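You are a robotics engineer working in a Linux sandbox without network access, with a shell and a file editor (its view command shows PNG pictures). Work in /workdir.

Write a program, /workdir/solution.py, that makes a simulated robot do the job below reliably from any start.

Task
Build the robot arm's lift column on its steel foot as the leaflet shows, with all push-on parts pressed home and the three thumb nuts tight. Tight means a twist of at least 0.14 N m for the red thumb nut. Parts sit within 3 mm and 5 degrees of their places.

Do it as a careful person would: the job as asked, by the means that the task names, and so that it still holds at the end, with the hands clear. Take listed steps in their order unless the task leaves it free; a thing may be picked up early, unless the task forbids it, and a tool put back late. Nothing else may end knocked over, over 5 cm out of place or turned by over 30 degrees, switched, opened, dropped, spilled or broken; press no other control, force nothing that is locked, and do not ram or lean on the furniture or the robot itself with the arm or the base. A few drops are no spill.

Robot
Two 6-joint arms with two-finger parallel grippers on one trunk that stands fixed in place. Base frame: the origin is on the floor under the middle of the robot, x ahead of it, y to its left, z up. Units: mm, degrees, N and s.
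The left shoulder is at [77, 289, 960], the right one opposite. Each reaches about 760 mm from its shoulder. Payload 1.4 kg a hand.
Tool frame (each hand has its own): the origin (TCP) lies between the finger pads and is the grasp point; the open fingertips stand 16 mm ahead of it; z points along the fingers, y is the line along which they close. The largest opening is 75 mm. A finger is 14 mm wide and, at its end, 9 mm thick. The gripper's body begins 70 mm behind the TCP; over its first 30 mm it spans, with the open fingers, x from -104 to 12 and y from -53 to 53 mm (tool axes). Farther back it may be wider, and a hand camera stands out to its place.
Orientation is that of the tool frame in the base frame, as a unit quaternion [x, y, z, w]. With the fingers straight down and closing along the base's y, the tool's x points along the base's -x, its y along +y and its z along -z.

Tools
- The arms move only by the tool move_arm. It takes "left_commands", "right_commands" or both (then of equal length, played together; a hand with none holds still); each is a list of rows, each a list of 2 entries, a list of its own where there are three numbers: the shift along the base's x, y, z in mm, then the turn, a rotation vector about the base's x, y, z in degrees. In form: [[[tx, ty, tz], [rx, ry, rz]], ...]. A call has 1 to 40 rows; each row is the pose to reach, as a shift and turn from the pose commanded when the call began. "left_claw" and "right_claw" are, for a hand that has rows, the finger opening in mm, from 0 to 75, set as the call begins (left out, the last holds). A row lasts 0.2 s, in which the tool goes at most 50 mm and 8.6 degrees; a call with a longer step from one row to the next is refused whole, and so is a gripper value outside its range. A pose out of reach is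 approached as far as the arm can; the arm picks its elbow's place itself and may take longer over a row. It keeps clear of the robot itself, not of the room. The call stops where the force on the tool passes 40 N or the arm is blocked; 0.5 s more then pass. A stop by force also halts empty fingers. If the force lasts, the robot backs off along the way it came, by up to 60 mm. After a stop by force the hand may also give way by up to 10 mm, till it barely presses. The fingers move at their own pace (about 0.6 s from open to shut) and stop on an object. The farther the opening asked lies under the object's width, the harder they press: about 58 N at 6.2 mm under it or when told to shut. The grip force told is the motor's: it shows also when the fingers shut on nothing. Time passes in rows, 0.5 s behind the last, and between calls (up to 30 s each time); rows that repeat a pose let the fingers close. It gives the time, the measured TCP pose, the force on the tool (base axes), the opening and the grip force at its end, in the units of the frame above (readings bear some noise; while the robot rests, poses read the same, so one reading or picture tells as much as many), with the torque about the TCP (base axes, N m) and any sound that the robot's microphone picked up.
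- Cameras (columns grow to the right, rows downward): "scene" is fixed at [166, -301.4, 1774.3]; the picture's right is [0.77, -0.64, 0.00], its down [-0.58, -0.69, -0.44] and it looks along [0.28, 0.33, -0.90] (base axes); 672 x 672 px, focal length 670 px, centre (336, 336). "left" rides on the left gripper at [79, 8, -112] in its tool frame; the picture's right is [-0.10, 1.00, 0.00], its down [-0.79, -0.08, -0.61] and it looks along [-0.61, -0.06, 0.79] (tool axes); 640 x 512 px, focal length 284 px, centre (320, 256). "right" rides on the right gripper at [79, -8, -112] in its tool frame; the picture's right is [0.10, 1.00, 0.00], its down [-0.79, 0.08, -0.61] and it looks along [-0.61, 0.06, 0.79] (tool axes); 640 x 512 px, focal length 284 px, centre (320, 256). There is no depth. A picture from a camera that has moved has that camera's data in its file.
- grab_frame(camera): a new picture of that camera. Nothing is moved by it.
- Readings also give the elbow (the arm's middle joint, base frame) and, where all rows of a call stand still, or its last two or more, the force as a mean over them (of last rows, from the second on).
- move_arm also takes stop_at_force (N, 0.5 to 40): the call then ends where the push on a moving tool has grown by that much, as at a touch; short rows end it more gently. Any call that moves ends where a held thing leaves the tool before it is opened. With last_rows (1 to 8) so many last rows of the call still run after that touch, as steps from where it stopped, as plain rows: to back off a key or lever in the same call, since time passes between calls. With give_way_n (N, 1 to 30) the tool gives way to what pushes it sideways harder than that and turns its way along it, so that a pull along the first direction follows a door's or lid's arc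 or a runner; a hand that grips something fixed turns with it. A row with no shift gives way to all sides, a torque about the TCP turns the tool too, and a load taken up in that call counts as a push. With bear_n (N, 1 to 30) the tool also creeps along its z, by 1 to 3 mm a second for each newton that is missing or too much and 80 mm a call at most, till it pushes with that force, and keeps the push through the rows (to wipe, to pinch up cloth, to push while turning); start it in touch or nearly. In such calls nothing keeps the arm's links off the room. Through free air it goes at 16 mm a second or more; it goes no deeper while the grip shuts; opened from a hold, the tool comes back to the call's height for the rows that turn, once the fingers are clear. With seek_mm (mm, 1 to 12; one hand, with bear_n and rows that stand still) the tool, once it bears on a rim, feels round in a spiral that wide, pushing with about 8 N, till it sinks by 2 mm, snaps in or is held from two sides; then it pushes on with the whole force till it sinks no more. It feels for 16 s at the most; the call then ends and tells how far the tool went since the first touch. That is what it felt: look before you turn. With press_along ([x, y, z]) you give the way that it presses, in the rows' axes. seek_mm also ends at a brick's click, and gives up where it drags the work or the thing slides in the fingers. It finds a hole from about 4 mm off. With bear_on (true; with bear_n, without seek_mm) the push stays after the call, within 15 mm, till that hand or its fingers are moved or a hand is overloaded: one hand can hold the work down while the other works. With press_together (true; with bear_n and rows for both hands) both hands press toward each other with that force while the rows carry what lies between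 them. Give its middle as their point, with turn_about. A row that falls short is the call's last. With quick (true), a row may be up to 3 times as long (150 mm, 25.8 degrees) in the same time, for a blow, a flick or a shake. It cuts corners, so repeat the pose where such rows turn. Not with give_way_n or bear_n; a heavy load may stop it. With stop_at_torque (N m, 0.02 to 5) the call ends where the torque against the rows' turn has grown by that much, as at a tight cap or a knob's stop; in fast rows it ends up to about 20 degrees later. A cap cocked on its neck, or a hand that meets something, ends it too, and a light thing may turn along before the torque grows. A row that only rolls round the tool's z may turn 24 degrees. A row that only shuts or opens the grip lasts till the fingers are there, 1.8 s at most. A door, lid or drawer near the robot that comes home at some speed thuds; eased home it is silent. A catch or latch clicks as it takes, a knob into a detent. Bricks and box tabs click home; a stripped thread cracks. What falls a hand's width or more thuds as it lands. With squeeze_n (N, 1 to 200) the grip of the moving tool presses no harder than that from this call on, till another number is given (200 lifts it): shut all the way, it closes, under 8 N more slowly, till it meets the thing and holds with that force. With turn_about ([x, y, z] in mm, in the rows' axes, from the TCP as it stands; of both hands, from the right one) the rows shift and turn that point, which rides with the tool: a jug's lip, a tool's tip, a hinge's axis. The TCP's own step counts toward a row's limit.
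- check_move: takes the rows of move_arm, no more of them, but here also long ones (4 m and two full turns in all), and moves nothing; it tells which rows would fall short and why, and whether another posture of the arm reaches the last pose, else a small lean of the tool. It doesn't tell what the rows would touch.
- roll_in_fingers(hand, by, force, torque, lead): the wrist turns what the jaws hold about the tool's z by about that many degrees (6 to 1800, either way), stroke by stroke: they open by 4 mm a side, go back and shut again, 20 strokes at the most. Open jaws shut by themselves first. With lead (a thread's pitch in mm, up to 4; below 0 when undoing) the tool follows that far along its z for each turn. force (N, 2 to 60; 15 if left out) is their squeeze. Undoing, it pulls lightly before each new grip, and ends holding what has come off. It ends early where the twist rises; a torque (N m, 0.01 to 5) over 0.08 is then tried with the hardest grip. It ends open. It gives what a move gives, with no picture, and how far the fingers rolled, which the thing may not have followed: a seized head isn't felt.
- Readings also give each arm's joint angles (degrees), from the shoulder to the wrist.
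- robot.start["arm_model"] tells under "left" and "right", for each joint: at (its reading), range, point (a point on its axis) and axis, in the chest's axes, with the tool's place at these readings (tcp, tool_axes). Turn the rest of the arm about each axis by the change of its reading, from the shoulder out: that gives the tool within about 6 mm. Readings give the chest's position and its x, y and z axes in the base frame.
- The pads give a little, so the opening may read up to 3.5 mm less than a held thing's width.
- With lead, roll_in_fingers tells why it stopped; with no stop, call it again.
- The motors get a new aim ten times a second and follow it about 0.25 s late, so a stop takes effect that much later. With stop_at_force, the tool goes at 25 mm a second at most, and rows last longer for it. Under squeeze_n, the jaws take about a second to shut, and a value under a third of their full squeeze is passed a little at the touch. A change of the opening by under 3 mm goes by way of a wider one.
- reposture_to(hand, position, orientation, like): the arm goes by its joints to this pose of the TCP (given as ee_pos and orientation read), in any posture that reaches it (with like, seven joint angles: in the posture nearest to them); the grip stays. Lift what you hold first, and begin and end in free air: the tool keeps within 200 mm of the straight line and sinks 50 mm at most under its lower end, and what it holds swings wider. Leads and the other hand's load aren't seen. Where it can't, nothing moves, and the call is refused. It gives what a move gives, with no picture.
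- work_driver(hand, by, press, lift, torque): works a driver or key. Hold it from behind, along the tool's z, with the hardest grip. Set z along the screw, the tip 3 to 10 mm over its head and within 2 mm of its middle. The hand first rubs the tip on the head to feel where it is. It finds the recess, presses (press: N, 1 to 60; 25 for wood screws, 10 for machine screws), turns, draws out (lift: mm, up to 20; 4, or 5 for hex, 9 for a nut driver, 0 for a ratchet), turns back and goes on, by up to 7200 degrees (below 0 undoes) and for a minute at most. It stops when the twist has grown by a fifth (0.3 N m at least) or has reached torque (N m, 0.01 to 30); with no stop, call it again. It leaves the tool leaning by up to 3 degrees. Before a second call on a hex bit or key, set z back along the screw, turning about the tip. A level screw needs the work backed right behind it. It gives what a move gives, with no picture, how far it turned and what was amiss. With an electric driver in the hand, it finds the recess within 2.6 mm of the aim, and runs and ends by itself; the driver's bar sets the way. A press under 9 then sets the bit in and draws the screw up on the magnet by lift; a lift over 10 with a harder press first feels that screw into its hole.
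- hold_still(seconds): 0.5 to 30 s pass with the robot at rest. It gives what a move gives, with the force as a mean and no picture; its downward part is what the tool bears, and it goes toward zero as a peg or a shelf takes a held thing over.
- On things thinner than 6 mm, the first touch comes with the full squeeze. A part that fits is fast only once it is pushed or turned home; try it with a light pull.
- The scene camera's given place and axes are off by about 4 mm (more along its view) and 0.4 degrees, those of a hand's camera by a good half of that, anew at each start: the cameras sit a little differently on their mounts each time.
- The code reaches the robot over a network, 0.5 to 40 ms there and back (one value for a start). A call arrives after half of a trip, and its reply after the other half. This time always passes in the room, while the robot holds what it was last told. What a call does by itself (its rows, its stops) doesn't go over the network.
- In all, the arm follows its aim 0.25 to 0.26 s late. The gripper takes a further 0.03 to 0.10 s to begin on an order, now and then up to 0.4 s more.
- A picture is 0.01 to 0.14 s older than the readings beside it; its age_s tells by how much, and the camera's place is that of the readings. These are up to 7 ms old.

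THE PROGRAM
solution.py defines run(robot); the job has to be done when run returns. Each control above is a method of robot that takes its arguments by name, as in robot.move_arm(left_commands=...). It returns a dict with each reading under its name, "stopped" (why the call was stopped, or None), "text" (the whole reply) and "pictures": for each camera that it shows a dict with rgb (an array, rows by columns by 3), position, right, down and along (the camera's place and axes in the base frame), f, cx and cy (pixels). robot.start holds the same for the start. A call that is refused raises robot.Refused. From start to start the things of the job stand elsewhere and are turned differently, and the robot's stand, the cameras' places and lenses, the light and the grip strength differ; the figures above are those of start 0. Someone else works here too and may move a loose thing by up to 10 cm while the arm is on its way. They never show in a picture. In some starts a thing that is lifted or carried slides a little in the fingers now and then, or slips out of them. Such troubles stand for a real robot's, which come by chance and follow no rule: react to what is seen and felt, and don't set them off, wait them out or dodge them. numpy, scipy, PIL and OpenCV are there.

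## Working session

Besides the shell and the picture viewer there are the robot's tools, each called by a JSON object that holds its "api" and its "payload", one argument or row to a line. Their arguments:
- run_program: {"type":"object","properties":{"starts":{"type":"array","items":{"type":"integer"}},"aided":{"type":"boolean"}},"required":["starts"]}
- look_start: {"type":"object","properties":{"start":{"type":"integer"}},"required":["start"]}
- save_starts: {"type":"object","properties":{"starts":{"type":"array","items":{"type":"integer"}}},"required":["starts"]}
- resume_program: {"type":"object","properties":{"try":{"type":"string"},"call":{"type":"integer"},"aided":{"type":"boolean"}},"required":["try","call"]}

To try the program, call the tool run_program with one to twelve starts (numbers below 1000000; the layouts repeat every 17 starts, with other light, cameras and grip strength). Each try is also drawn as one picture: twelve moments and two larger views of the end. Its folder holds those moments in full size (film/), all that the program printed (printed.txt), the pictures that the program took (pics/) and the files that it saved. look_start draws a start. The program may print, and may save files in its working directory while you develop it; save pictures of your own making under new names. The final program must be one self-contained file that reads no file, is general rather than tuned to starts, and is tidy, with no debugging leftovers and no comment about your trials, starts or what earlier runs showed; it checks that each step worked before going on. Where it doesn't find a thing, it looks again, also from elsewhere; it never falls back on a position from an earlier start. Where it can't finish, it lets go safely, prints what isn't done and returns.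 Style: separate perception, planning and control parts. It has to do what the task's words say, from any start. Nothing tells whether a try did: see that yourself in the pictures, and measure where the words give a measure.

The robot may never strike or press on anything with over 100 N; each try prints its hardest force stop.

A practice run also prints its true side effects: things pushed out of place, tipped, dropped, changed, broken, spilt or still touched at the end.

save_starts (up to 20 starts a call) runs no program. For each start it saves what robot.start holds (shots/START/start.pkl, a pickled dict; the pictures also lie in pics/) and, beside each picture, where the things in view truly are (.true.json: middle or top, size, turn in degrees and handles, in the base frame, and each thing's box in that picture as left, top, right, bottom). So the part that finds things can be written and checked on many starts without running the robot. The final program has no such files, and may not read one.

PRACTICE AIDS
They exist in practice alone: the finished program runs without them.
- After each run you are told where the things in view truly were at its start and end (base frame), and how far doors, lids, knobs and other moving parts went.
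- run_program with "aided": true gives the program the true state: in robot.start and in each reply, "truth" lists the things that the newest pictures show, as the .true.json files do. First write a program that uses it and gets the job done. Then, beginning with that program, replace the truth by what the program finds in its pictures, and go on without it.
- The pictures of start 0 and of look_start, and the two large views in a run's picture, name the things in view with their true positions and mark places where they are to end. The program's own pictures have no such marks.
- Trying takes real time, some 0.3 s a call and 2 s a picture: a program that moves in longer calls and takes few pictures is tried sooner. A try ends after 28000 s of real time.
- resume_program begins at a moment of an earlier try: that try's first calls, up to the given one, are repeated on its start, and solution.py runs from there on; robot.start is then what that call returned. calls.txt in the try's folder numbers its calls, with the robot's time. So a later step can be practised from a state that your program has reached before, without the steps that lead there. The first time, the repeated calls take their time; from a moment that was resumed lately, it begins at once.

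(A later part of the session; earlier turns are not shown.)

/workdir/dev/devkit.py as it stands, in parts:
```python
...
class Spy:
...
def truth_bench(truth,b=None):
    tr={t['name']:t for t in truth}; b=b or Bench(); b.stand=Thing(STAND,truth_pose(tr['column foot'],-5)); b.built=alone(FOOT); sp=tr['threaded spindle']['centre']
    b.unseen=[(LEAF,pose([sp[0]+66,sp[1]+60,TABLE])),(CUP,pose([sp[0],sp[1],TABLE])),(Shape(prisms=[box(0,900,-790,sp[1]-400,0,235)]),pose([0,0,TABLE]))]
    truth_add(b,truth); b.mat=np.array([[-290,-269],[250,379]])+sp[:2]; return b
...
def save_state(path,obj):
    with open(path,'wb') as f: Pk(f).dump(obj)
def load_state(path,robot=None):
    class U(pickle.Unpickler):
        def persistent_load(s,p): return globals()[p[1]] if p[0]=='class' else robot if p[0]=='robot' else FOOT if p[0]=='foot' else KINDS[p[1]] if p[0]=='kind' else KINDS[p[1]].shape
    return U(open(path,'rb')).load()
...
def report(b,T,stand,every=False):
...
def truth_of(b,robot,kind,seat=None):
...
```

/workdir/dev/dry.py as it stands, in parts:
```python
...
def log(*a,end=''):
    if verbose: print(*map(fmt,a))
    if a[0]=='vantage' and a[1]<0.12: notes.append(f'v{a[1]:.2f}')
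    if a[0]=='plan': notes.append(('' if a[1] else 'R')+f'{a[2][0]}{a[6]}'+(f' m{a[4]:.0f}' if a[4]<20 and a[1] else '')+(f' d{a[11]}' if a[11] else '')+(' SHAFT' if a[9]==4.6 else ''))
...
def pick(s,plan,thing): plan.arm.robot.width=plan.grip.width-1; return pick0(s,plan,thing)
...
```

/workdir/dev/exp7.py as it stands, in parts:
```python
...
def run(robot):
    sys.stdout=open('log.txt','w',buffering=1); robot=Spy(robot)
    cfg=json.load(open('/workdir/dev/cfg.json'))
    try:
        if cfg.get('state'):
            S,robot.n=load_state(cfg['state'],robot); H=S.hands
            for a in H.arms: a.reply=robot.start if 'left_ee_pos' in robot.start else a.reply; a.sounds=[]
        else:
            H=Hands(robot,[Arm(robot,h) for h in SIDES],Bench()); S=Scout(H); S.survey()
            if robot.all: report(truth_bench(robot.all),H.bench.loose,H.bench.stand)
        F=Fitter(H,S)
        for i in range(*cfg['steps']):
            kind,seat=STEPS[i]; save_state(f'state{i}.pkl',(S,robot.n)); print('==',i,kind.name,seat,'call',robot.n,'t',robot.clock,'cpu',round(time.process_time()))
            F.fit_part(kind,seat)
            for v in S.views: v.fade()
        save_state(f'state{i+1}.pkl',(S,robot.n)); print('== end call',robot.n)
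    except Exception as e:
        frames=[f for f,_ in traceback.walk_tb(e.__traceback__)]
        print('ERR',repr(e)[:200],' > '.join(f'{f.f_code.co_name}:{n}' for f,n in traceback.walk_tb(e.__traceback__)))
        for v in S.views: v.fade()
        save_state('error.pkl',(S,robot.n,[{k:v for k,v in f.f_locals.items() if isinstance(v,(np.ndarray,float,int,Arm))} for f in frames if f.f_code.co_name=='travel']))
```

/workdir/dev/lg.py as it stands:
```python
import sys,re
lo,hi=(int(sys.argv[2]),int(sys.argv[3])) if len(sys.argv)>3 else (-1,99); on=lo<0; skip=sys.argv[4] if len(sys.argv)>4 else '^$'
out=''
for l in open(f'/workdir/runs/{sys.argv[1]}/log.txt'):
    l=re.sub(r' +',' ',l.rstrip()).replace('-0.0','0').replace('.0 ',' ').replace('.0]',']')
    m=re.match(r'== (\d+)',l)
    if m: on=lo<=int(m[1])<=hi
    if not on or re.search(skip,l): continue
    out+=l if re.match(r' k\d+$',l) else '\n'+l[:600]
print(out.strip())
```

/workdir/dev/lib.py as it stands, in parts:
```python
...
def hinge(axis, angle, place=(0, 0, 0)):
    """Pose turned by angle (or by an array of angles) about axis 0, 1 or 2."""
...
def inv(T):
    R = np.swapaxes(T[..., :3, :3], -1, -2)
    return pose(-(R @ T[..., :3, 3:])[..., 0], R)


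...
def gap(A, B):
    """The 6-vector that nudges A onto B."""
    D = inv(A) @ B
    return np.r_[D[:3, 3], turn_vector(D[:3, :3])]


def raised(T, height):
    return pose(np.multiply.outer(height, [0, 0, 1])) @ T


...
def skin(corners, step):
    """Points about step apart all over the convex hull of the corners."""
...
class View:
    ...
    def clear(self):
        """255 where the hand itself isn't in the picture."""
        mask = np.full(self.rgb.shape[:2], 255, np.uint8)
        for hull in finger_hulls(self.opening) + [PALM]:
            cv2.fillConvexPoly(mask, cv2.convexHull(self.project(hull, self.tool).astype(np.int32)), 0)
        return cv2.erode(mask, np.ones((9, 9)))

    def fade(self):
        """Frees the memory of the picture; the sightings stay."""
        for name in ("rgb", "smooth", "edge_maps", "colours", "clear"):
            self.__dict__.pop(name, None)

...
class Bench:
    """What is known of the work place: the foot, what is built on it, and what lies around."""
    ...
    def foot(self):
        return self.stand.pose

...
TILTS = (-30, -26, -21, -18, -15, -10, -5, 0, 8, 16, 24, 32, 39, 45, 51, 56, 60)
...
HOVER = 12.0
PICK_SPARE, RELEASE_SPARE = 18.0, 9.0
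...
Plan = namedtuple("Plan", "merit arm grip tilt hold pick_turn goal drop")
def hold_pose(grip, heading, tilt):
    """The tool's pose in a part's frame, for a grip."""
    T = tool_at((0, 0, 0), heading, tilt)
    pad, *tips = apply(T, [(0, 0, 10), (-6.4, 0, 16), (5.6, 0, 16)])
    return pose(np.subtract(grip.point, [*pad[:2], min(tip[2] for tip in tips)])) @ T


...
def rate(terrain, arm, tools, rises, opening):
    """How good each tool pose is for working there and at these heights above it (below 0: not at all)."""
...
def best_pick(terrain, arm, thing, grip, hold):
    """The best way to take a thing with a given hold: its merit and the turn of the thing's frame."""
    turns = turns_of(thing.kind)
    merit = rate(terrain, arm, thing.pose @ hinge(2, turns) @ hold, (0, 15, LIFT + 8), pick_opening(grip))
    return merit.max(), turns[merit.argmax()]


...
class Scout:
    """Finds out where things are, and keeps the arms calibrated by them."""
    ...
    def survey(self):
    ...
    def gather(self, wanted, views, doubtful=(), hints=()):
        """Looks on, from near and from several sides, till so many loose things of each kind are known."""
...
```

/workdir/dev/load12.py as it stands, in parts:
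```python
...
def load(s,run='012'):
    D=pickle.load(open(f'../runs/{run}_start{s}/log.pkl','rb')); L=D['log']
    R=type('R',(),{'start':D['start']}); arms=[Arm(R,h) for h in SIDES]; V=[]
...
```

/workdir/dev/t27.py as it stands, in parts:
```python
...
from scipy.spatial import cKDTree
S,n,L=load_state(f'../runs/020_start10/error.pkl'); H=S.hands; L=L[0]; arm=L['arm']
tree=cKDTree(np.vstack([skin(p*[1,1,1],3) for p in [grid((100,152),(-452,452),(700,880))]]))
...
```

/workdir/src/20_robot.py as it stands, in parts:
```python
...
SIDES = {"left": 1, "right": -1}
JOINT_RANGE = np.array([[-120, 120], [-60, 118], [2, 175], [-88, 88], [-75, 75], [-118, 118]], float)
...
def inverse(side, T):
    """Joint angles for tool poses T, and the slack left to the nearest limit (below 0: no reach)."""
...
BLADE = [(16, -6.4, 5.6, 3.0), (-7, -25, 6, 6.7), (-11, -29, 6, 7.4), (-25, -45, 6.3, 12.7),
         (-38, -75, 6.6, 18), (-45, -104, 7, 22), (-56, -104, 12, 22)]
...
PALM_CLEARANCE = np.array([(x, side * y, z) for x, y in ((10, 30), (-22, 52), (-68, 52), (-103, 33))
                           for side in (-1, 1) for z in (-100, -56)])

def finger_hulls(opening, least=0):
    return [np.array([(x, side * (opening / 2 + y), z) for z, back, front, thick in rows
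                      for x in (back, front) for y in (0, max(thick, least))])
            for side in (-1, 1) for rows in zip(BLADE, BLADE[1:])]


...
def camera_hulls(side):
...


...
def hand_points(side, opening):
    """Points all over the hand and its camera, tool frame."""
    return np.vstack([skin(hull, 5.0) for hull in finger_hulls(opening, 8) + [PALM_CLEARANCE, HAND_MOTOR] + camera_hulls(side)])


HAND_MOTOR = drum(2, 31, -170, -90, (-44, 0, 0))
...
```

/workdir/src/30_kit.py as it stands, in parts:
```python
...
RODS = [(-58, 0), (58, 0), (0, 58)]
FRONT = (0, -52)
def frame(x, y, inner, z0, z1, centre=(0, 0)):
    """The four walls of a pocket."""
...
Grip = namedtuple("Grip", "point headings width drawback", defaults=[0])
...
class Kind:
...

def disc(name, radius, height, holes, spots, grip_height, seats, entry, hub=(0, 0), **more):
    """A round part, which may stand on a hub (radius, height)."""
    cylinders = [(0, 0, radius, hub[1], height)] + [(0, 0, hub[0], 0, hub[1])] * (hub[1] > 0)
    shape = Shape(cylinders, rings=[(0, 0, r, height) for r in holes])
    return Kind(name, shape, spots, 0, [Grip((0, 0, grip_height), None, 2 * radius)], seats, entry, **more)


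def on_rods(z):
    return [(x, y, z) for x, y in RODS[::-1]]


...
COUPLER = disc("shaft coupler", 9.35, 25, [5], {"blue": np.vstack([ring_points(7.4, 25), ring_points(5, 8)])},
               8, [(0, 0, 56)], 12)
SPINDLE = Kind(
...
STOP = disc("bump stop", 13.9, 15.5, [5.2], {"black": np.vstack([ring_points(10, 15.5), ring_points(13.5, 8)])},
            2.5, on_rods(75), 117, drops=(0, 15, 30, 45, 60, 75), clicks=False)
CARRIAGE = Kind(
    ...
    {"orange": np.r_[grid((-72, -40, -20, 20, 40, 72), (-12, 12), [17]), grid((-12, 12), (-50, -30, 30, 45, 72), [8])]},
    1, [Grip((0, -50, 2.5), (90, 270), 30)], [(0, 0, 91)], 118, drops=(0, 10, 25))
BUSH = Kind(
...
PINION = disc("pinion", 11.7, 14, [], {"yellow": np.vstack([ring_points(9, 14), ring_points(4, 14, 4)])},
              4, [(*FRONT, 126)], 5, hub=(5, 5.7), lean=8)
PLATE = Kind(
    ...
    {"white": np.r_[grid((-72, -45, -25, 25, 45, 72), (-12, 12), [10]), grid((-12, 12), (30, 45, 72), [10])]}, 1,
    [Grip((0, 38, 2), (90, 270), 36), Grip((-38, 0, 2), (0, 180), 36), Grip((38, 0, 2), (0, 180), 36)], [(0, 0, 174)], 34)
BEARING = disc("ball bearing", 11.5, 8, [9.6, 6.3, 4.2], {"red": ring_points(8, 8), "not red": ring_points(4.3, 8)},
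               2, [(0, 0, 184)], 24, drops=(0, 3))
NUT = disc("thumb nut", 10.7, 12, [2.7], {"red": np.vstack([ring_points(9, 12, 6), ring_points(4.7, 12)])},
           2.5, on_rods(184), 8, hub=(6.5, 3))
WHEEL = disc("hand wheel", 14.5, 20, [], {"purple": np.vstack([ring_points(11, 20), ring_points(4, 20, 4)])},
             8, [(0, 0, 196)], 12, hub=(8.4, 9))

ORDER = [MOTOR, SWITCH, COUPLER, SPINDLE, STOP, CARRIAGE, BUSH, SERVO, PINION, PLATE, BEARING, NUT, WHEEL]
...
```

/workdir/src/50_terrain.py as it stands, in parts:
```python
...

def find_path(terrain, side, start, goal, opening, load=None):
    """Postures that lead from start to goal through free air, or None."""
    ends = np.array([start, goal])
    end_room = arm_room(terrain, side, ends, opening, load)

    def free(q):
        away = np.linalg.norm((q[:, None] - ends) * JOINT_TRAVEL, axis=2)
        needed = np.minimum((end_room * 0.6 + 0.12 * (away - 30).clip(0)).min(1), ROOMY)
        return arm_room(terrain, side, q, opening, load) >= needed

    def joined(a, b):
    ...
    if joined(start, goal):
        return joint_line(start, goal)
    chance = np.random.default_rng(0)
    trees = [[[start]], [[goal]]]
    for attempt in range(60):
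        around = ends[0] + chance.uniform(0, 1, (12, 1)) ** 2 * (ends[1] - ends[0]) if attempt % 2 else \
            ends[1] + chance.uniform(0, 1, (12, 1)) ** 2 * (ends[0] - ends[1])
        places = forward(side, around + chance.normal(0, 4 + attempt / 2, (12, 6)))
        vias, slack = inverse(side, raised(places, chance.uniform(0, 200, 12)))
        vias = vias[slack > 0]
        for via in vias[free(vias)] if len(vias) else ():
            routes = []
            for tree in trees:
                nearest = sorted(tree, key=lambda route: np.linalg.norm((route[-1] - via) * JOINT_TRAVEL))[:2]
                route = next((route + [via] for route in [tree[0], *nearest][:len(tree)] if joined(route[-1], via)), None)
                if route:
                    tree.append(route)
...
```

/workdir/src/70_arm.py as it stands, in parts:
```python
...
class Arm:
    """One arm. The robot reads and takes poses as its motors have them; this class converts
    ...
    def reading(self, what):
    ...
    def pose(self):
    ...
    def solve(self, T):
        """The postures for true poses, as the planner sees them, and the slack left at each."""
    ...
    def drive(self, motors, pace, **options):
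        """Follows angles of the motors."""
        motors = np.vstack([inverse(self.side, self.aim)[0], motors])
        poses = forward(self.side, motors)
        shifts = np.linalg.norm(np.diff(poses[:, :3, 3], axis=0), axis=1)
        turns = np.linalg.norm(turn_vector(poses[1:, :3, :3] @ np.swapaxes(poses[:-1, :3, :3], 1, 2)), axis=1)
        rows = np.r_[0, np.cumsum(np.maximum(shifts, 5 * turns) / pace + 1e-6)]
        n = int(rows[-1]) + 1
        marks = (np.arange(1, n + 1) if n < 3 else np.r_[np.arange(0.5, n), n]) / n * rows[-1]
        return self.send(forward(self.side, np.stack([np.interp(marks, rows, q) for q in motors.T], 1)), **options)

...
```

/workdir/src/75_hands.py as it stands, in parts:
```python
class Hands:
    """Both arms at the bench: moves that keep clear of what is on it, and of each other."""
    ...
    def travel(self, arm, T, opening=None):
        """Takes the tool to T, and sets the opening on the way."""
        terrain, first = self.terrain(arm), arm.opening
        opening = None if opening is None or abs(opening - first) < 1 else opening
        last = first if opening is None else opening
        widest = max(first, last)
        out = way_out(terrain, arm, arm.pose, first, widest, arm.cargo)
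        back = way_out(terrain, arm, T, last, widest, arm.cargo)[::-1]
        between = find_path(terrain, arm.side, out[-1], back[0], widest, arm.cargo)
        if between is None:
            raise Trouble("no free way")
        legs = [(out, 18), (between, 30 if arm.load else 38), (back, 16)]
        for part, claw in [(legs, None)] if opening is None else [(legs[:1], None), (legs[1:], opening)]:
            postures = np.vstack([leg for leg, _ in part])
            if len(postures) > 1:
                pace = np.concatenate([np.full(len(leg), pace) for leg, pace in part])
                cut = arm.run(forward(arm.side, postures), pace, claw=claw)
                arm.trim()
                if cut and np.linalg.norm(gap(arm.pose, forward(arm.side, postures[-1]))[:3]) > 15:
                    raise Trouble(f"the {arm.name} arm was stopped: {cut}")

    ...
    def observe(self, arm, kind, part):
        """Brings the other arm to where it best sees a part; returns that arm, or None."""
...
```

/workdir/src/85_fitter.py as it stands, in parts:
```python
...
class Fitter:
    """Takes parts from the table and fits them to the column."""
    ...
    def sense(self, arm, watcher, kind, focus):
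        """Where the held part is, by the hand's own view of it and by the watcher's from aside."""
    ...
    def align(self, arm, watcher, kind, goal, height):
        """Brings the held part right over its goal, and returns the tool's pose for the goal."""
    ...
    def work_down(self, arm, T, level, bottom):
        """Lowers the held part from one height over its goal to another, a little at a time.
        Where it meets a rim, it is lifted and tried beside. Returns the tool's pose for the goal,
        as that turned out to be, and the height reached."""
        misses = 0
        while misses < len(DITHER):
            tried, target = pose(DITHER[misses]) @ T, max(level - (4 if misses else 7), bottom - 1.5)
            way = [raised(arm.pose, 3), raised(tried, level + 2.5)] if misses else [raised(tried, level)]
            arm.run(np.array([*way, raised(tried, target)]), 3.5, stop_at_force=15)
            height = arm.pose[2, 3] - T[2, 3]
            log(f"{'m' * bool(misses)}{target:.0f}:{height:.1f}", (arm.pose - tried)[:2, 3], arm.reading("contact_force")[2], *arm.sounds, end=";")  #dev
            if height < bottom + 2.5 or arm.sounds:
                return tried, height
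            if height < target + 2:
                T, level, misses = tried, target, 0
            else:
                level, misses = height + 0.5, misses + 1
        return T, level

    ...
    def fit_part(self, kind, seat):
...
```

```bash
cd /workdir; python - <<'E'
import re
def sub(f,a,b,n=1):
    s=open('src/'+f).read(); assert a in s,(f,a); open('src/'+f,'w').write(s.replace(a,b,n))
sub('20_robot.py','''def finger_hulls(opening, least=0):
    return [np.array([(x, side * (opening / 2 + y), z) for z, back, front, thick in rows
                      for x in (back, front) for y in (0, max(thick, least))])
            for side in (-1, 1) for rows in zip(BLADE, BLADE[1:])]
''','''def finger_hulls(opening, pieces=tuple(zip(BLADE, BLADE[1:])), least=0):
    return [np.array([(x, side * (opening / 2 + y), z) for z, back, front, thick in rows
                      for x in (back, front) for y in (0, max(thick, least))])
            for side in (-1, 1) for rows in pieces]
''')
sub('20_robot.py','''    """Points all over the hand and its camera, tool frame."""
    return np.vstack([skin(hull, 5.0) for hull in finger_hulls(opening, 8) + [PALM_CLEARANCE, HAND_MOTOR] + camera_hulls(side)])''',
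'''    """Points all over the space that the hand and its camera take up, tool frame."""
    hulls = finger_hulls(opening, [BLADE], 8) + [PALM_CLEARANCE, HAND_MOTOR] + camera_hulls(side)
    return np.vstack([skin(hull, 5.0) for hull in hulls])''')
sub('30_kit.py','''def disc(name, radius, height, holes, spots, grip_height, seats, entry, hub=(0, 0), **more):''','''def disc(name, radius, height, holes, spots, grip_heights, seats, entry, hub=(0, 0), **more):''')
sub('30_kit.py','''    return Kind(name, shape, spots, 0, [Grip((0, 0, grip_height), None, 2 * radius)], seats, entry, **more)''',
'''    grips = [Grip((0, 0, z), None, 2 * radius, k) for k, z in enumerate(grip_heights)]
    return Kind(name, shape, spots, 0, grips, seats, entry, **more)''')
sub('30_kit.py','               8, [(0, 0, 56)], 12)','               (10, 16), [(0, 0, 56)], 12)')
sub('30_kit.py','            2.5, on_rods(75)','            (2.5, 7), on_rods(75)')
sub('30_kit.py','              4, [(*FRONT, 126)]','              [4], [(*FRONT, 126)]')
sub('30_kit.py','               2, [(0, 0, 184)]','               [2], [(0, 0, 184)]')
sub('30_kit.py','           2.5, on_rods(184)','           [3], on_rods(184)')
sub('30_kit.py','             8, [(0, 0, 196)]','             [8], [(0, 0, 196)]')
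sub('30_kit.py','''    1, [Grip((0, -50, 2.5), (90, 270), 30)], [(0, 0, 91)], 118, drops=(0, 10, 25))''','''    1, [Grip((0, -50, 2.5), (90, 270), 30), *tee_grips(3, 1)], [(0, 0, 91)], 118, drops=(0, 10, 25, 45))''')
sub('30_kit.py','''    [Grip((0, 38, 2), (90, 270), 36), Grip((-38, 0, 2), (0, 180), 36), Grip((38, 0, 2), (0, 180), 36)], [(0, 0, 174)], 34)''','''    tee_grips(2), [(0, 0, 174)], 34)''')
sub('30_kit.py','''def on_rods(z):''','''def tee_grips(z, drawback=0):
    return [Grip((x * share, y * share, z), (0, 180) if x else (90, 270), 36.3, drawback + k)
            for k, share in enumerate((0.65, 1)) for x, y in RODS]


def on_rods(z):''')
sub('70_arm.py','''        motors = np.vstack([inverse(self.side, self.aim)[0], motors])''','''        motors = np.vstack([inverse(self.side, self.aim)[0], motors.clip(*JOINT_RANGE.T)])''')
sub('75_hands.py','''[(legs[:1], None), (legs[1:], opening)]:''','''[(legs[:1], None), (legs[1:2], opening), (legs[2:], None)]:''')
sub('75_hands.py','''            if len(postures) > 1:''','''            if len(postures) > 1 or claw is not None:''')
sub('75_hands.py','''find_path(terrain, arm.side, out[-1]''','''find_path(terrain, arm, out[-1]''')
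sub('50_terrain.py','''def find_path(terrain, side, start, goal, opening, load=None):
    """Postures that lead from start to goal through free air, or None."""
    ends = np.array([start, goal])''','''def find_path(terrain, arm, start, goal, opening, load=None):
    """Postures that lead from start to goal through free air, or None."""
    side, ends = arm.side, np.array([start, goal])''')
sub('50_terrain.py','''vias, slack = inverse(side, raised(''','''vias, slack = arm.solve(raised(''')
E
cat >> src/85_fitter.py <<'E'
E
cat > dev/exp11.py <<'E'
def stroke_range(terrain,arm,centre,grip,tilt):
    hs=np.arange(0,360,10.); tools=centre@hinge(2,hs)@hold_pose(grip,0,tilt)
    ok=rate(terrain,arm,tools,(0,10),grip.width+RELEASE_SPARE)>8
    best=(0,0)
    for k in range(36):
        n=0
        while n<22 and ok[(k-n)%36]: n+=1
        best=max(best,(n,k))
    return (best[0]-1)*10,hs[best[1]]
def nut_plan(b,arms,things,seat):
    terrain=b.terrain(); grip=NUT.grips[0]; out=[]
    for arm,tilt in product(arms,TILTS):
        span,h=stroke_range(terrain,arm,seat,grip,tilt)
        if span>=30:
            hold=hold_pose(grip,0,tilt)
            for t in things:
                m,pt=best_pick(b.terrain(t),arm,t,grip,hold)
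                if m>5: out.append((min(span,150)-abs(tilt)*WEIGHT+m,span,Plan(m,arm,grip,tilt,hold,pt,seat@hinge(2,h),0),t))
    return max(out,key=lambda o:o[0])[1:]
WEIGHT=1
def fit_nut(F,seat,mode):
    b=F.bench; H=F.hands; kind=NUT
    for _ in range(3):
        things=[t for t in b.loose if t.kind is NUT]
        span,plan,thing=nut_plan(b,H.arms,things,b.foot@pose(seat)); arm=plan.arm
        log('nut plan',arm.name,plan.tilt,span)
        try: F.pick(plan,thing); break
        except Missing:
            log('MISSING'); b.loose.remove(thing); F.scout.gather({kind:len(things)},[],hints=[thing.pose])
    goal=plan.goal
    H.travel(arm,raised(goal,kind.entry+HOVER)@inv(arm.load[1]))
    watcher=H.observe(arm,kind,raised(goal,kind.entry+4))
    T=F.align(arm,watcher,kind,goal,kind.entry+4); arm.sounds.clear()
    for z in np.arange(kind.entry+2,-3,-1.5):
        arm.run(raised(T,z)[None],3.5); h=arm.pose[2,3]-T[2,3]; log(f'{z:.1f}:{h:.1f}',arm.reading('contact_force')[2],*arm.sounds,end=';')
        if h>z+2.5: break
    log('')
    seen=F.sense(arm,watcher,kind,seat); log('off',gap(goal,seen),'truth',truth_of(b,arm.robot,kind,seat))
    save_state(f'nut{seat[0]}.pkl',(F.scout,arm.robot.n,arm,watcher,plan,span,T,h)); log('saved at call',arm.robot.n)
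    return arm,watcher,plan,span,T,h
def run(robot):
    sys.stdout=open('log.txt','w',buffering=1); robot=Spy(robot)
    import os
    cfg=json.load(open('/workdir/dev/cfg.json')); cfg=cfg.get(os.getcwd().split('start')[-1],cfg)
    try:
        if cfg.get('state'):
            S,robot.n=load_state(cfg['state'],robot)[:2]; H=S.hands
            for a in H.arms: a.reply=robot.start if 'left_ee_pos' in robot.start else a.reply; a.sounds=[]
        else:
            H=Hands(robot,[Arm(robot,h) for h in SIDES],Bench()); S=Scout(H); S.survey()
            if robot.all: report(truth_bench(robot.all),H.bench.loose,H.bench.stand)
        F=Fitter(H,S); STEPS=[(k,s) for k in ORDER for s in k.seats]
        for i in cfg['list'] if 'list' in cfg else range(*cfg['steps']):
            kind,seat=STEPS[i]; save_state(f'state{i}.pkl',(S,robot.n)); print('==',i,kind.name,seat,'call',robot.n,'t',robot.clock,'cpu',round(time.process_time()))
            if kind is NUT: fit_nut(F,seat,0); return
            F.fit_part(kind,seat)
            for v in S.views: v.fade()
        save_state(f'state{i+1}.pkl',(S,robot.n)); print('== end call',robot.n)
    except Exception as e:
        frames=[f for f,_ in traceback.walk_tb(e.__traceback__)]
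        print('ERR',repr(e)[:200],' > '.join(f'{f.f_code.co_name}:{n}' for f,n in traceback.walk_tb(e.__traceback__)))
        for v in S.views: v.fade()
        save_state('error.pkl',(S,robot.n,[{k:v for k,v in f.f_locals.items() if isinstance(v,(np.ndarray,float,int,Arm))} for f in frames if f.f_code.co_name=='travel']))
E
cd dev; sed -i '/raise Trouble("stuck")/d; /if height > plan.drop + 2.5:  #dev/d' ../src/85_fitter.py; python build.py devkit exp11; cat ../tmp/dry.txt | tail -3; timeout 500 python dry.py 0-15 1 & timeout 500 python dry.py 0-15 6; wait
```

```text
S 14: moto Rl39 r60; swit r32; coup l-18 ERR no free way @pick>pick>park>travel; spin r39; stop l24 d60; stop r-21; stop l45 d30; carr ERR out of reach @; bear r45; bear r32; bear r45; serv r39; pini r0; plat l32; bear r39 d3; | calls 313 t 492 cpu 71
S 15: moto ERR out of reach @; swit Rr51 l32; coup r-18; spin r39; stop r45 d60; stop r-21; stop l45 d30; carr l45; bear l45; bear r45; bear r51; serv r39; pini r32; plat l32; bear l45 d3; | calls 354 t 559 cpu 56
S 16: moto r-21 m20 SHAFT; swit r32; coup r-18; spin r24; stop r-21; stop r-21; stop r16 d60; carr r24 m16 d25; bear r-21; bear r39; bear r24; serv r39; pini r0; plat l24; bear r16 d3; | calls 354 t 578 cpu 64
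S 1: moto l56; swit l-10; coup r-15; S 6: moto Rr32 l60; swit r32; spin r16; coup r-15; stop r-21; spin r39; stop l-26; stop r0 d60; stop r-21; stop r16 d60; stop l45 d30; carr l-15; carr l45; bear r-21; bear l16; bear r39; bear r39; bear l39; bear r56; serv r32; serv r39; pini r0; pini r39; plat l16; plat l16; bear r16 d3; | calls 356 t 590 cpu 79
bear l16 d3; | calls 383 t 599 cpu 80
```

```bash
cd /workdir/dev; echo '{"steps":[0,15],"4":{"list":[13,16]},"10":{"list":[13,15]}}' > cfg.json
```

```text
(no output)
```

{"api": "run_program", "payload": {
  "starts": [0,1,6,4,10],
  "aided": true
}}

```text
start 0: the program ran to its end; ended at 116 s after 45 calls; force stops 0; side effects: none; picture: runs/022_start0/film.png
truly, at the start (base frame, mm): column foot middle [466.0, 6.0, 838.0], turned -88.0 degrees; stepper motor middle [588.0, -143.0, 772.0], turned -139.0 degrees; orange carriage middle [417.0, 242.0, 751.0], turned -90.0 degrees; blue micro servo middle [602.0, -253.0, 758.0], turned -34.0 degrees; white top plate middle [565.0, 267.0, 749.0], turned 76.0 degrees; red-sealed ball bearing middle [564.0, -203.0, 746.0], turned 175.0 degrees; black bump stop middle [322.0, -51.0, 750.0], turned -122.0 degrees; flanged rod bearing middle [477.0, -120.0, 760.0], turned -152.0 degrees; black bump stop middle [420.0, -154.0, 750.0], turned 142.0 degrees; flanged rod bearing middle [366.0, -204.0, 760.0], turned 5.0 degrees; black bump stop middle [547.0, -290.0, 750.0], turned 106.0 degrees; flanged rod bearing middle [326.0, 20.0, 760.0], turned -108.0 degrees; blue shaft coupler middle [335.0, 110.0, 754.0], turned -172.0 degrees; threaded spindle middle [593.0, -45.0, 815.0], turned -90.0 degrees; limit switch module middle [520.0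, -187.0, 755.0], turned 90.0 degrees; yellow pinion middle [432.0, -272.0, 749.0], turned 13.0 degrees
truly, at the end (base frame, mm): column foot middle [466.0, 6.0, 838.0], turned -88.0 degrees; stepper motor middle [589.0, -131.0, 772.0], turned -141.0 degrees; orange carriage middle [417.0, 242.0, 751.0], turned -90.0 degrees; blue micro servo middle [602.0, -253.0, 758.0], turned -34.0 degrees; white top plate middle [565.0, 267.0, 749.0], turned 76.0 degrees; red-sealed ball bearing middle [564.0, -203.0, 746.0], turned 175.0 degrees; black bump stop middle [322.0, -51.0, 750.0], turned -122.0 degrees; flanged rod bearing middle [477.0, -120.0, 760.0], turned -152.0 degrees; black bump stop middle [420.0, -154.0, 750.0], turned 142.0 degrees; flanged rod bearing middle [366.0, -204.0, 760.0], turned 5.0 degrees; black bump stop middle [547.0, -290.0, 750.0], turned 106.0 degrees; flanged rod bearing middle [326.0, 20.0, 760.0], turned -108.0 degrees; blue shaft coupler middle [335.0, 110.0, 754.0], turned -172.0 degrees; threaded spindle middle [597.0, -43.0, 816.0], turned -90.0 degrees; limit switch module middle [520.0, -187.0, 755.0], turned 90.0 degrees; yellow pinion middle [432.0, -272.0, 749.0], turned 13.0 degrees

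start 1: the program ran to its end; ended at 1142 s after 633 calls; force stops 18, the hardest at 69 N; side effects: lift foot is still touched; lift carriage is still touched; lift bush is still touched; lift bush was dropped, not set down; lift bush was dropped, not set down; lift bush was dropped, not set down; picture: runs/022_start1/film.png
truly, at the start (base frame, mm): column foot middle [352.0, -16.0, 838.0], turned -87.0 degrees; stepper motor middle [503.0, 81.0, 772.0], turned -90.0 degrees; orange carriage middle [316.0, 212.0, 751.0], turned 165.0 degrees; blue micro servo middle [446.0, -290.0, 758.0], turned 83.0 degrees; white top plate middle [481.0, 240.0, 749.0], turned -90.0 degrees; red-sealed ball bearing middle [438.0, -201.0, 746.0], turned 16.0 degrees; black bump stop middle [500.0, -261.0, 750.0], turned -119.0 degrees; flanged rod bearing middle [331.0, -186.0, 760.0], turned 14.0 degrees; black bump stop middle [235.0, 86.0, 750.0], turned 79.0 degrees; flanged rod bearing middle [312.0, -305.0, 760.0], turned -38.0 degrees; black bump stop middle [439.0, -147.0, 750.0], turned 143.0 degrees; flanged rod bearing middle [243.0, -297.0, 760.0], turned 5.0 degrees; blue shaft coupler middle [257.0, -243.0, 754.0], turned -141.0 degrees; threaded spindle middle [493.0, -45.0, 815.0], turned -90.0 degrees; limit switch module middle [239.0, -64.0, 755.0], turned 16.0 degrees; yellow pinion middle [504.0, -203.0, 749.0], turned 81.0 degrees
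truly, at the end (base frame, mm): column foot middle [362.0, -7.0, 838.0], turned -80.0 degrees; stepper motor middle [359.0, -8.0, 786.0], turned -79.0 degrees; orange carriage middle [362.0, -5.0, 916.0], turned -81.0 degrees; blue micro servo middle [115.0, -113.0, 52.0], turned -44.0 degrees; white top plate middle [481.0, 240.0, 749.0], turned -90.0 degrees; red-sealed ball bearing middle [438.0, -201.0, 746.0], turned 16.0 degrees; black bump stop middle [347.0, 49.0, 825.0], turned -79.0 degrees; flanged rod bearing middle [534.0, 38.0, 756.0], turned 39.0 degrees; black bump stop middle [367.0, -65.0, 825.0], turned 1.0 degrees; flanged rod bearing middle [325.0, -245.0, 756.0], turned 18.0 degrees; black bump stop middle [380.0, -3.0, 843.0], turned 44.0 degrees; blue shaft coupler middle [371.0, -5.0, 814.0], turned -49.0 degrees; threaded spindle middle [391.0, -1.0, 881.0], turned -72.0 degrees; limit switch module middle [306.0, -17.0, 811.0], turned -79.0 degrees; yellow pinion middle [504.0, -203.0, 749.0], turned 81.0 degrees; purple hand wheel middle [626.0, -271.0, 752.0], turned -18.0 degrees

start 6: the program ran to its end; ended at 704 s after 423 calls; force stops 0; side effects: none; picture: runs/022_start6/film.png
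truly, at the start (base frame, mm): column foot middle [405.0, 110.0, 838.0], turned -90.0 degrees; stepper motor middle [526.0, 45.0, 772.0], turned 130.0 degrees; orange carriage middle [419.0, 304.0, 751.0], turned -91.0 degrees; blue micro servo middle [412.0, -222.0, 758.0], turned 137.0 degrees; white top plate middle [567.0, 273.0, 749.0], turned -92.0 degrees; red-sealed ball bearing middle [425.0, -33.0, 746.0], turned 57.0 degrees; black bump stop middle [585.0, -91.0, 750.0], turned 135.0 degrees; flanged rod bearing middle [727.0, -214.0, 760.0], turned -154.0 degrees; black bump stop middle [351.0, -51.0, 750.0], turned 5.0 degrees; flanged rod bearing middle [557.0, 140.0, 760.0], turned 21.0 degrees; black bump stop middle [354.0, -216.0, 750.0], turned -174.0 degrees; flanged rod bearing middle [481.0, -80.0, 760.0], turned -145.0 degrees; blue shaft coupler middle [511.0, -216.0, 754.0], turned 33.0 degrees; threaded spindle middle [593.0, 5.0, 815.0], turned -90.0 degrees; limit switch module middle [510.0, -169.0, 755.0], turned 142.0 degrees; yellow pinion middle [558.0, -209.0, 749.0], turned -162.0 degrees
truly, at the end (base frame, mm): column foot middle [405.0, 110.0, 838.0], turned -90.0 degrees; stepper motor middle [397.0, 110.0, 780.0], turned -90.0 degrees; orange carriage middle [408.0, 111.0, 842.0], turned -91.0 degrees; blue micro servo middle [412.0, -222.0, 758.0], turned 137.0 degrees; white top plate middle [567.0, 273.0, 749.0], turned -92.0 degrees; red-sealed ball bearing middle [425.0, -33.0, 746.0], turned 57.0 degrees; flanged rod bearing middle [727.0, -214.0, 760.0], turned -154.0 degrees; black bump stop middle [458.0, 110.0, 825.0], turned -143.0 degrees; flanged rod bearing middle [557.0, 140.0, 760.0], turned 21.0 degrees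; black bump stop middle [400.0, 52.0, 825.0], turned 1.0 degrees; flanged rod bearing middle [458.0, 110.0, 853.0], turned -81.0 degrees; blue shaft coupler middle [400.0, 110.0, 810.0], turned 112.0 degrees; threaded spindle middle [400.0, 110.0, 881.0], turned -96.0 degrees; limit switch module middle [349.0, 110.0, 811.0], turned 89.0 degrees; yellow pinion middle [558.0, -209.0, 749.0], turned -162.0 degrees; purple hand wheel middle [421.0, -86.0, 752.0], turned 103.0 degrees

start 4: the program ran to its end; ended at 220 s after 105 calls; force stops 0; side effects: lift nut is still touched; picture: runs/022_start4/film.png
truly, at the start (base frame, mm): column foot middle [352.0, -32.0, 838.0], turned -92.0 degrees; stepper motor middle [478.0, 51.0, 772.0], turned -91.0 degrees; orange carriage middle [309.0, 162.0, 751.0], turned 0.0 degrees; blue micro servo middle [480.0, -203.0, 758.0], turned 62.0 degrees; white top plate middle [504.0, 264.0, 749.0], turned -3.0 degrees; red-sealed ball bearing middle [400.0, -248.0, 746.0], turned -107.0 degrees; black bump stop middle [233.0, -108.0, 750.0], turned 153.0 degrees; flanged rod bearing middle [288.0, -195.0, 760.0], turned 48.0 degrees; black bump stop middle [236.0, -6.0, 750.0], turned 148.0 degrees; flanged rod bearing middle [275.0, -269.0, 760.0], turned -90.0 degrees; black bump stop middle [515.0, -284.0, 750.0], turned 51.0 degrees; flanged rod bearing middle [225.0, -337.0, 760.0], turned 154.0 degrees; blue shaft coupler middle [428.0, -346.0, 754.0], turned 44.0 degrees; threaded spindle middle [493.0, -95.0, 815.0], turned -90.0 degrees; limit switch module middle [571.0, -327.0, 755.0], turned -72.0 degrees; yellow pinion middle [312.0, -328.0, 749.0], turned 165.0 degrees
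truly, at the end (base frame, mm): column foot middle [352.0, -32.0, 838.0], turned -92.0 degrees; stepper motor middle [478.0, 51.0, 772.0], turned -91.0 degrees; orange carriage middle [309.0, 162.0, 751.0], turned 0.0 degrees; blue micro servo middle [480.0, -203.0, 758.0], turned 62.0 degrees; white top plate middle [376.0, -33.0, 924.0], turned -92.0 degrees; red-sealed ball bearing middle [400.0, -248.0, 746.0], turned -107.0 degrees; black bump stop middle [233.0, -108.0, 750.0], turned 153.0 degrees; flanged rod bearing middle [288.0, -195.0, 760.0], turned 48.0 degrees; black bump stop middle [236.0, -6.0, 750.0], turned 148.0 degrees; flanged rod bearing middle [275.0, -269.0, 760.0], turned -90.0 degrees; black bump stop middle [515.0, -284.0, 750.0], turned 51.0 degrees; flanged rod bearing middle [225.0, -337.0, 760.0], turned 154.0 degrees; blue shaft coupler middle [428.0, -346.0, 754.0], turned 44.0 degrees; threaded spindle middle [493.0, -95.0, 815.0], turned -90.0 degrees; limit switch module middle [571.0, -327.0, 755.0], turned -72.0 degrees; yellow pinion middle [312.0, -328.0, 749.0], turned 165.0 degrees

start 10: the program ran to its end; ended at 188 s after 98 calls; force stops 0; side effects: lift nut is still touched; picture: runs/022_start10/film.png
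truly, at the start (base frame, mm): column foot middle [348.0, 10.0, 838.0], turned -90.0 degrees; stepper motor middle [481.0, 181.0, 772.0], turned -96.0 degrees; orange carriage middle [300.0, 227.0, 751.0], turned -79.0 degrees; blue micro servo middle [468.0, 68.0, 758.0], turned 80.0 degrees; white top plate middle [570.0, 306.0, 749.0], turned 4.0 degrees; red-sealed ball bearing middle [516.0, -95.0, 746.0], turned 104.0 degrees; black bump stop middle [422.0, 180.0, 750.0], turned -178.0 degrees; flanged rod bearing middle [429.0, -126.0, 760.0], turned 47.0 degrees; black bump stop middle [364.0, -120.0, 750.0], turned 176.0 degrees; flanged rod bearing middle [408.0, -196.0, 760.0], turned 87.0 degrees; black bump stop middle [518.0, -296.0, 750.0], turned 144.0 degrees; flanged rod bearing middle [280.0, -229.0, 760.0], turned -116.0 degrees; blue shaft coupler middle [310.0, -154.0, 754.0], turned 158.0 degrees; threaded spindle middle [493.0, -45.0, 815.0], turned -90.0 degrees; limit switch module middle [474.0, -203.0, 755.0], turned -8.0 degrees; yellow pinion middle [239.0, -73.0, 749.0], turned 36.0 degrees
truly, at the end (base frame, mm): column foot middle [348.0, 10.0, 838.0], turned -90.0 degrees; stepper motor middle [481.0, 181.0, 772.0], turned -96.0 degrees; orange carriage middle [300.0, 227.0, 751.0], turned -79.0 degrees; blue micro servo middle [468.0, 68.0, 758.0], turned 80.0 degrees; white top plate middle [372.0, 9.0, 924.0], turned -90.0 degrees; red-sealed ball bearing middle [516.0, -95.0, 746.0], turned 104.0 degrees; black bump stop middle [422.0, 180.0, 750.0], turned -178.0 degrees; flanged rod bearing middle [429.0, -126.0, 760.0], turned 47.0 degrees; black bump stop middle [364.0, -120.0, 750.0], turned 176.0 degrees; flanged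 rod bearing middle [408.0, -196.0, 760.0], turned 87.0 degrees; black bump stop middle [518.0, -296.0, 750.0], turned 144.0 degrees; flanged rod bearing middle [280.0, -229.0, 760.0], turned -116.0 degrees; blue shaft coupler middle [310.0, -154.0, 754.0], turned 158.0 degrees; threaded spindle middle [493.0, -45.0, 815.0], turned -90.0 degrees; limit switch module middle [474.0, -203.0, 755.0], turned -8.0 degrees; yellow pinion middle [239.0, -73.0, 749.0], turned 36.0 degrees
```

```bash
cd /workdir/dev; echo "--- 0"; python lg.py 022_start0; echo --- 6;  python lg.py 022_start6 0 20 'anchor|vantage|hold|shut|pick fit' | cut -c1-420
```

```text
--- 0
19 rod 74 0 | err [1.1 3.3]
== 0 stepper motor (0, 0, 8) call 37 t 88.4 cpu 45
 plan False right merit 13.9 tilt -18 grip (0,0,24) 42 drop 0 heading 130.0
 pick fit 0.74 [-5.1 2.7 1.4 -1] k1
 hold [0.7 -3.4 -0.2 0.9 0.5 0.3]
 shut c43 F [5.9 3.3 -2] w 41.6
ERR Trouble('the right arm was stopped: stopped in row 1 (right hand): the held thing left the tool; the commanded pose is now the measured one') run:2016 > fit_part:1865 > set_down:1755 > travel:1548
--- 6
== 0 stepper motor (0, 0, 8) call 38 t 88 cpu 39
 plan False right merit 19.9 tilt 24 grip (0,0,24) 42 drop 0 heading 130.0 k1
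 set down c49 F [0.7 -0.5 1.5] w 41.5 stopped in row 5 (right hand): the force on the to
 plan True left merit 26.4 tilt 60 grip (0,-14,29) 42 drop 0 heading 0.04 k2 k3
 off [2.8 -0.4 10.1 1.3 1.5 -1.5] k4
 off [-0.3 0.2 -0.5 -0.1 0.1 -0.2]
 7:7.6 [0.2 0.2] -0.80; 0:-0.7 [0.5 0.6] -0.40; k5
 off [0.6 -0.2 0.7 -1.4 0.1 -0.4] truth (([-1 0.5],[8 69],0,0))
 seen at (-0.65,0.00) truth (([0 0.5],[8 68],0,0)) k6
== 1 limit switch (0, -52, 56) call 74 t 173.7 cpu 59
 plan True right merit 28.8 tilt 32 grip (0,0,12.5) 19.4 drop 0 heading 0.04 k7 k8
 off [1.8 -1.4 10.3 0.4 0.2 0] k9
 off [-0.4 0.5 0.3 2.2 0 -0.1] k10
 off [-0.6 -0.2 -0.9 1 -0.1 -0.1]
 2:4.3 [-0.3 -0.6] 3.5; m1:3.4 [-0.1 -0.6] 5.5; m-0:2.7 [-1 -0.5] 5.5; m-1:2.1 [-0.2 -0.5] 6.6;
 bear 5 at 0 c98 d [-0.5 -1.2] F [-1.7 -2.3 6.9] w 18.8
 bear 10 at -2.3 c99 d [-1.3 -0.8] F [-0.6 -2.8 8.4] w 18.8 snap k11
 off [0 0.4 -0.4 -3.5 -0.4 0.6] truth (([0 -51],[56 83],-180,4))
 seen at (-0.29,0.77) truth (([0 -51],[56 83],-180,3)) k12
== 2 shaft coupler (0, 0, 56) call 105 t 220 cpu 70
 plan True right merit 26.5 tilt -15 grip (0,0,16) 18.7 drop 0 heading 162.0 k13 k14
 off [-1.1 1.2 9 -0.3 0 0] k15
 off [-0.5 -0.3 0.9 -0.3 0 0]
 8:8.2 [0.2 0.8] 0.50; 1:1.1 [-0.1 1.3] 0.30;
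 bear 5 at -1.1 c124 d [0.1 0.3] F [-0.8 -0.2 5.4] w 17.6 snap k16
 off [0.8 -0.7 0.2 0.2 -0.9 0.1] truth (([-1 0],[56 81],-158,1))
 seen at (-3.0,0.76) truth (([0 0],[56 81],-158,0)) k17
== 3 spindle (0, 0, 69) call 130 t 266.5 cpu 80
 plan True left merit 30.9 tilt 39 grip (0,0,95) 8 drop 0 heading -30.0 k18 k19
 off [1.5 1.6 10.1 -0.1 0 0] k20
 off [0.5 -0.3 0.8 0.1 0.3 0]
 8:8.9 [0.2 0.2] 1.80; 1:1.8 [-0.2 -0.4] 2.9;
 bear 5 at 0.1 c151 d [-1.4 0] F [1.4 -1.3 7.1] w 5.9 snap k21
 off [-1.5 0.1 0.3 0.1 1.1 0.1] truth (([-1 -1],[69 208],-6,1))
 seen at (-0.40,0.85) truth (([0 0],[69 208],-6,0)) k22
== 4 bump stop (0, 58, 75) call 157 t 311.1 cpu 88
 plan True left merit 28.3 tilt -21 grip (0,0,2.5) 27.8 drop 0 heading 78.0 k23 k24
 off [3 1 10.1 0 -4.2 0] k25
 off [-0.3 0 0.5 -0.1 -1.7 0] k26
 off [0.5 0 0.7 -0.1 -0.5 0]
 113:113.7 [0.1 -0.3] 1.30; 106:105.9 [-0.1 -0.8] 1.10; 99:98.9 [-0.4 -0.8] 0.60; 92:92 [-0.6 -0.9] 0.90; 85:87.4 [-0.8 -1.7] 3.1; m84:87.3 [-0.8 -2.1] 4.2; m84:87.2 [-1.2 -1.3] 2.1; m84:87.2 [-0.6 -2.4] 3.1; m84:86.8 [0.2 -0.7] 3.9; m83:86 [0.1 0.2] 3.8; m83:85.9 [-0.9 -0.2] 5.9; m82:85.6 [-1.6 -1.2] 3.5; m82:85.7 [-1.1 -2.5] 5.9; m82:85.6 [0.1 -2.5] 5.2; m82:85.1 [1.1 -1.6] 4.6; m82:83.4 [0.9 -0.2] 3.8; 75:79.6 [1 
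 off [-0.2 0 0.5 -0.1 0.2 0.5] truth (([0 58],[75 94],-53,5))
 seen at (-3.9,0.95) truth (([0 58],[75 91],-53,0)) k28
== 5 bump stop (58, 0, 75) call 215 t 401.6 cpu 99
 plan True right merit 27.9 tilt -21 grip (0,0,2.5) 27.8 drop 0 heading -66.0 k29 k30
 off [2 -1.2 7.9 0.1 -0.5 0] k31
 off [0.1 1 1.7 0 -4.4 0] k32
 off [0.1 -1 0.5 -0.3 -1.5 0] k33
 off [-0.3 -0.1 -0.4 0 -0.2 0]
 113:113 [-1.3 -0.2] 0.00; 106:107.1 [-0.9 0.3] 1.00; 99:100.9 [-1.1 0.3] 0.50; 92:94.7 [-0.9 0.3] 0.20; m91:92.6 [-1 0] 0.90; 84:89.5 [-1.8 0.7] 3.3; m86:89.7 [-1.2 0.1] 3.4; m86:89.7 [-1.3 -0.7] 3.4; m86:89.3 [-1.1 -0.5] 2.7; m86:89.2 [-0.7 0.4] 4.6; m86:89.4 [-0.7 0.7] 2.8; m86:89.5 [-2 0.6] 3.3; m86:89.5 [-2.7 -0.5] 4.6; m86:89.1 [-2.1 -1.2] 4.0; m86:89.3 [-0.7 -1.3] 3.8; m86:89.2 [0 -0.1] 2.6; m86:88.9 [0 0.9] 5
 off [0.1 -0.7 88.9 -0.1 1.2 -0.2] truth (([58 0],[160 181],92,7))
 seen at (-5.3,0.91) truth (([58 0],[75 91],91,0)) k35
== 6 bump stop (-58, 0, 75) call 275 t 499.5 cpu 114
 plan True left merit 27.8 tilt 45 grip (0,0,2.5) 27.8 drop 30 heading -18.0 k36 k37
 off [-1.3 0.1 10.2 0.2 2.1 0] k38
 off [-1.5 0.4 0.8 0.3 6.4 0] k39
 off [-0.5 0.3 0.9 -0.2 0.6 0]
 113:113.9 [0.2 0.1] 2.1; 106:106.8 [1 0.6] 1.60; 99:101 [0.7 0.1] 7.0; m98:100.9 [1.1 0.6] 10.1; m97:97.1 [-1.1 0] 1.10; 90:91 [-1 -0.2] 6.5; 83:87 [-0.4 -0.1] 11.5; m83:87.1 [-0.4 -0.2] 1.80; m84:85.9 [-0.9 -0.6] 1.70; m82:83.1 [0.4 -0.4] 2.6; 75:76.4 [0.9 0.6] 4.9; 68:69.3 [0.8 0.4] 2.7; 61:63.3 [1 0.7] 6.3; 54:55.8 [0.7 0.6] 6.6; 47:49.3 [1.2 0.6] 4.8; 40:42.9 [0.8 0.6] 7.0; m39:42 [0.6 -0.3] 5.0; m39:38 [0.5 0.2
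 off [0.7 0.2 30.7 -0.5 -0.7 -0.2] truth (([-58 0],[104 123],-113,4))
 seen at (-0.69,0.92) truth (([-58 0],[75 91],-113,0)) k41
== 7 carriage (0, 0, 91) call 319 t 570 cpu 125
 plan True left merit 29.2 tilt 39 grip (0,-50,2.5) 30 drop 0 heading 0.04 k42 k43
 off [-0.3 -2.3 6.8 -0.5 0.4 0.2] k44
 off [-1.2 0.6 -0.4 -0.2 -0.2 0]
 114:115.3 [0.4 0.5] 0.40; 107:108.4 [1 0.5] -0.30; 100:101.2 [0.4 0.8] 0.30; 93:95.1 [0.5 0.8] 0.30; m92:93 [0.6 0.8] 0.80; 85:86.7 [0.5 0.6] -0.30; m83:84.2 [0.2 1.1] -0.90; 76:77.8 [-0.3 0.1] 1.00; 69:70.5 [-0.2 0.9] -1.10; 62:63.4 [0.6 1.1] 0.80; 55:56.9 [0 0.7] 1.50; 48:49.8 [0.2 1] 0.40; 41:42.1 [0.2 1.4] 0.00; 34:35.6 [0.5 0.8] 0.20; 27:28.1 [0.1 0.9] -0.30; 20:21.5 [0.4 0.4] 0.40; 13:15.4 [0.8 0.9] -0.30; m12
 bear 5 at 0.1 c360 d [-0.1 0.9] F [0.7 -1.1 2.2] w 29.4
 bear 10 at -0.9 c361 d [-0.6 1.7] F [1.3 -2.1 6.5] w 29.4
 bear 15 at -1.8 c362 d [-1.4 2.3] F [-0.3 -2.6 9.2] w 29.4
 bear 20 at -2.9 c363 d [-2.6 3] F [-0.3 -2.6 13.1] w 29.4 k45
 off [-1.3 1.3 0.1 0.4 0 -0.3] truth (([-1.1 1],[91 110],-1,1))
 seen at (-0.45,0.85) truth (([-1.1 1],[91 109],-1,0)) k46
== 8 rod bearing (0, 58, 93) call 369 t 642.5 cpu 136
 plan True right merit 26.6 tilt 45 grip (0,0,22) 18.6 drop 0 heading 90.0 k47 k48
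 off [-1.9 -0.4 8.1 0.6 -0.6 0] k49
 off [-1.3 0.4 -3.3 0.5 1.4 0] k50
 off [1.2 -0.8 0.5 -0.5 -0.6 0] k51
 off [0 0.1 2.2 0.4 -0.1 0]
 95:95.1 [-0.9 0.3] 0.50; 88:87.2 [-0.9 -0.1] 0.40; 81:81.2 [-0.3 0.5] -1.10; 74:74.2 [-0.5 0.8] 0.50; 67:66.3 [-0.4 0.8] -1.60; 60:61.1 [-0.2 0.5] 0.30; 53:54.7 [0.3 0.3] -0.10; 46:47.6 [-0.3 0.6] 1.00; 39:40.1 [-0.1 0.5] 0.80; 32:33 [-0.1 0.2] -0.90; 25:27 [-0.2 0.5] 0.90; m24:24.1 [-0.5 1.1] -1.50; 17:18.8 [-0.8 1.1] 0.50; m15:15.9 [-0.7 1] 0.30; 8:10.1 [-0.3 0.5] 0.30; 1:3 [-0.6 1.3] -0.70; -2:0.7 [-0.5 1] 2.4;
 bear 5 at -0.5 c414 d [-0.2 0.2] F [-2.9 -2.9 3.1] w 17.6
 bear 10 at -1.8 c415 d [-1.6 0.7] F [3.8 2.4 8.6] w 17.6
 bear 15 at -4.1 c416 d [-2.1 -0.8] F [-3.1 -1.9 13.1] w 17.6
 bear 20 at -5.5 c417 d [-3.2 -1.2] F [1.1 1 18.2] w 17.6 k52
 off [-1.5 -0.5 1.3 -0.1 2.3 0] truth (([0 58],[94 131],9,1))
 seen at (-0.97,0.54) truth (([0 58],[93 129],9,0)) k53
== 9 rod bearing (58, 0, 93) call 423 t 704.4 cpu 147
 plan True left merit 27.2 tilt 32 grip (0,0,22) 18.6 drop 0 heading 30.0
ERR Trouble('no free way') run:2016 > fit_part:1857 > pick:1726 > park:1553 > travel:1539
```

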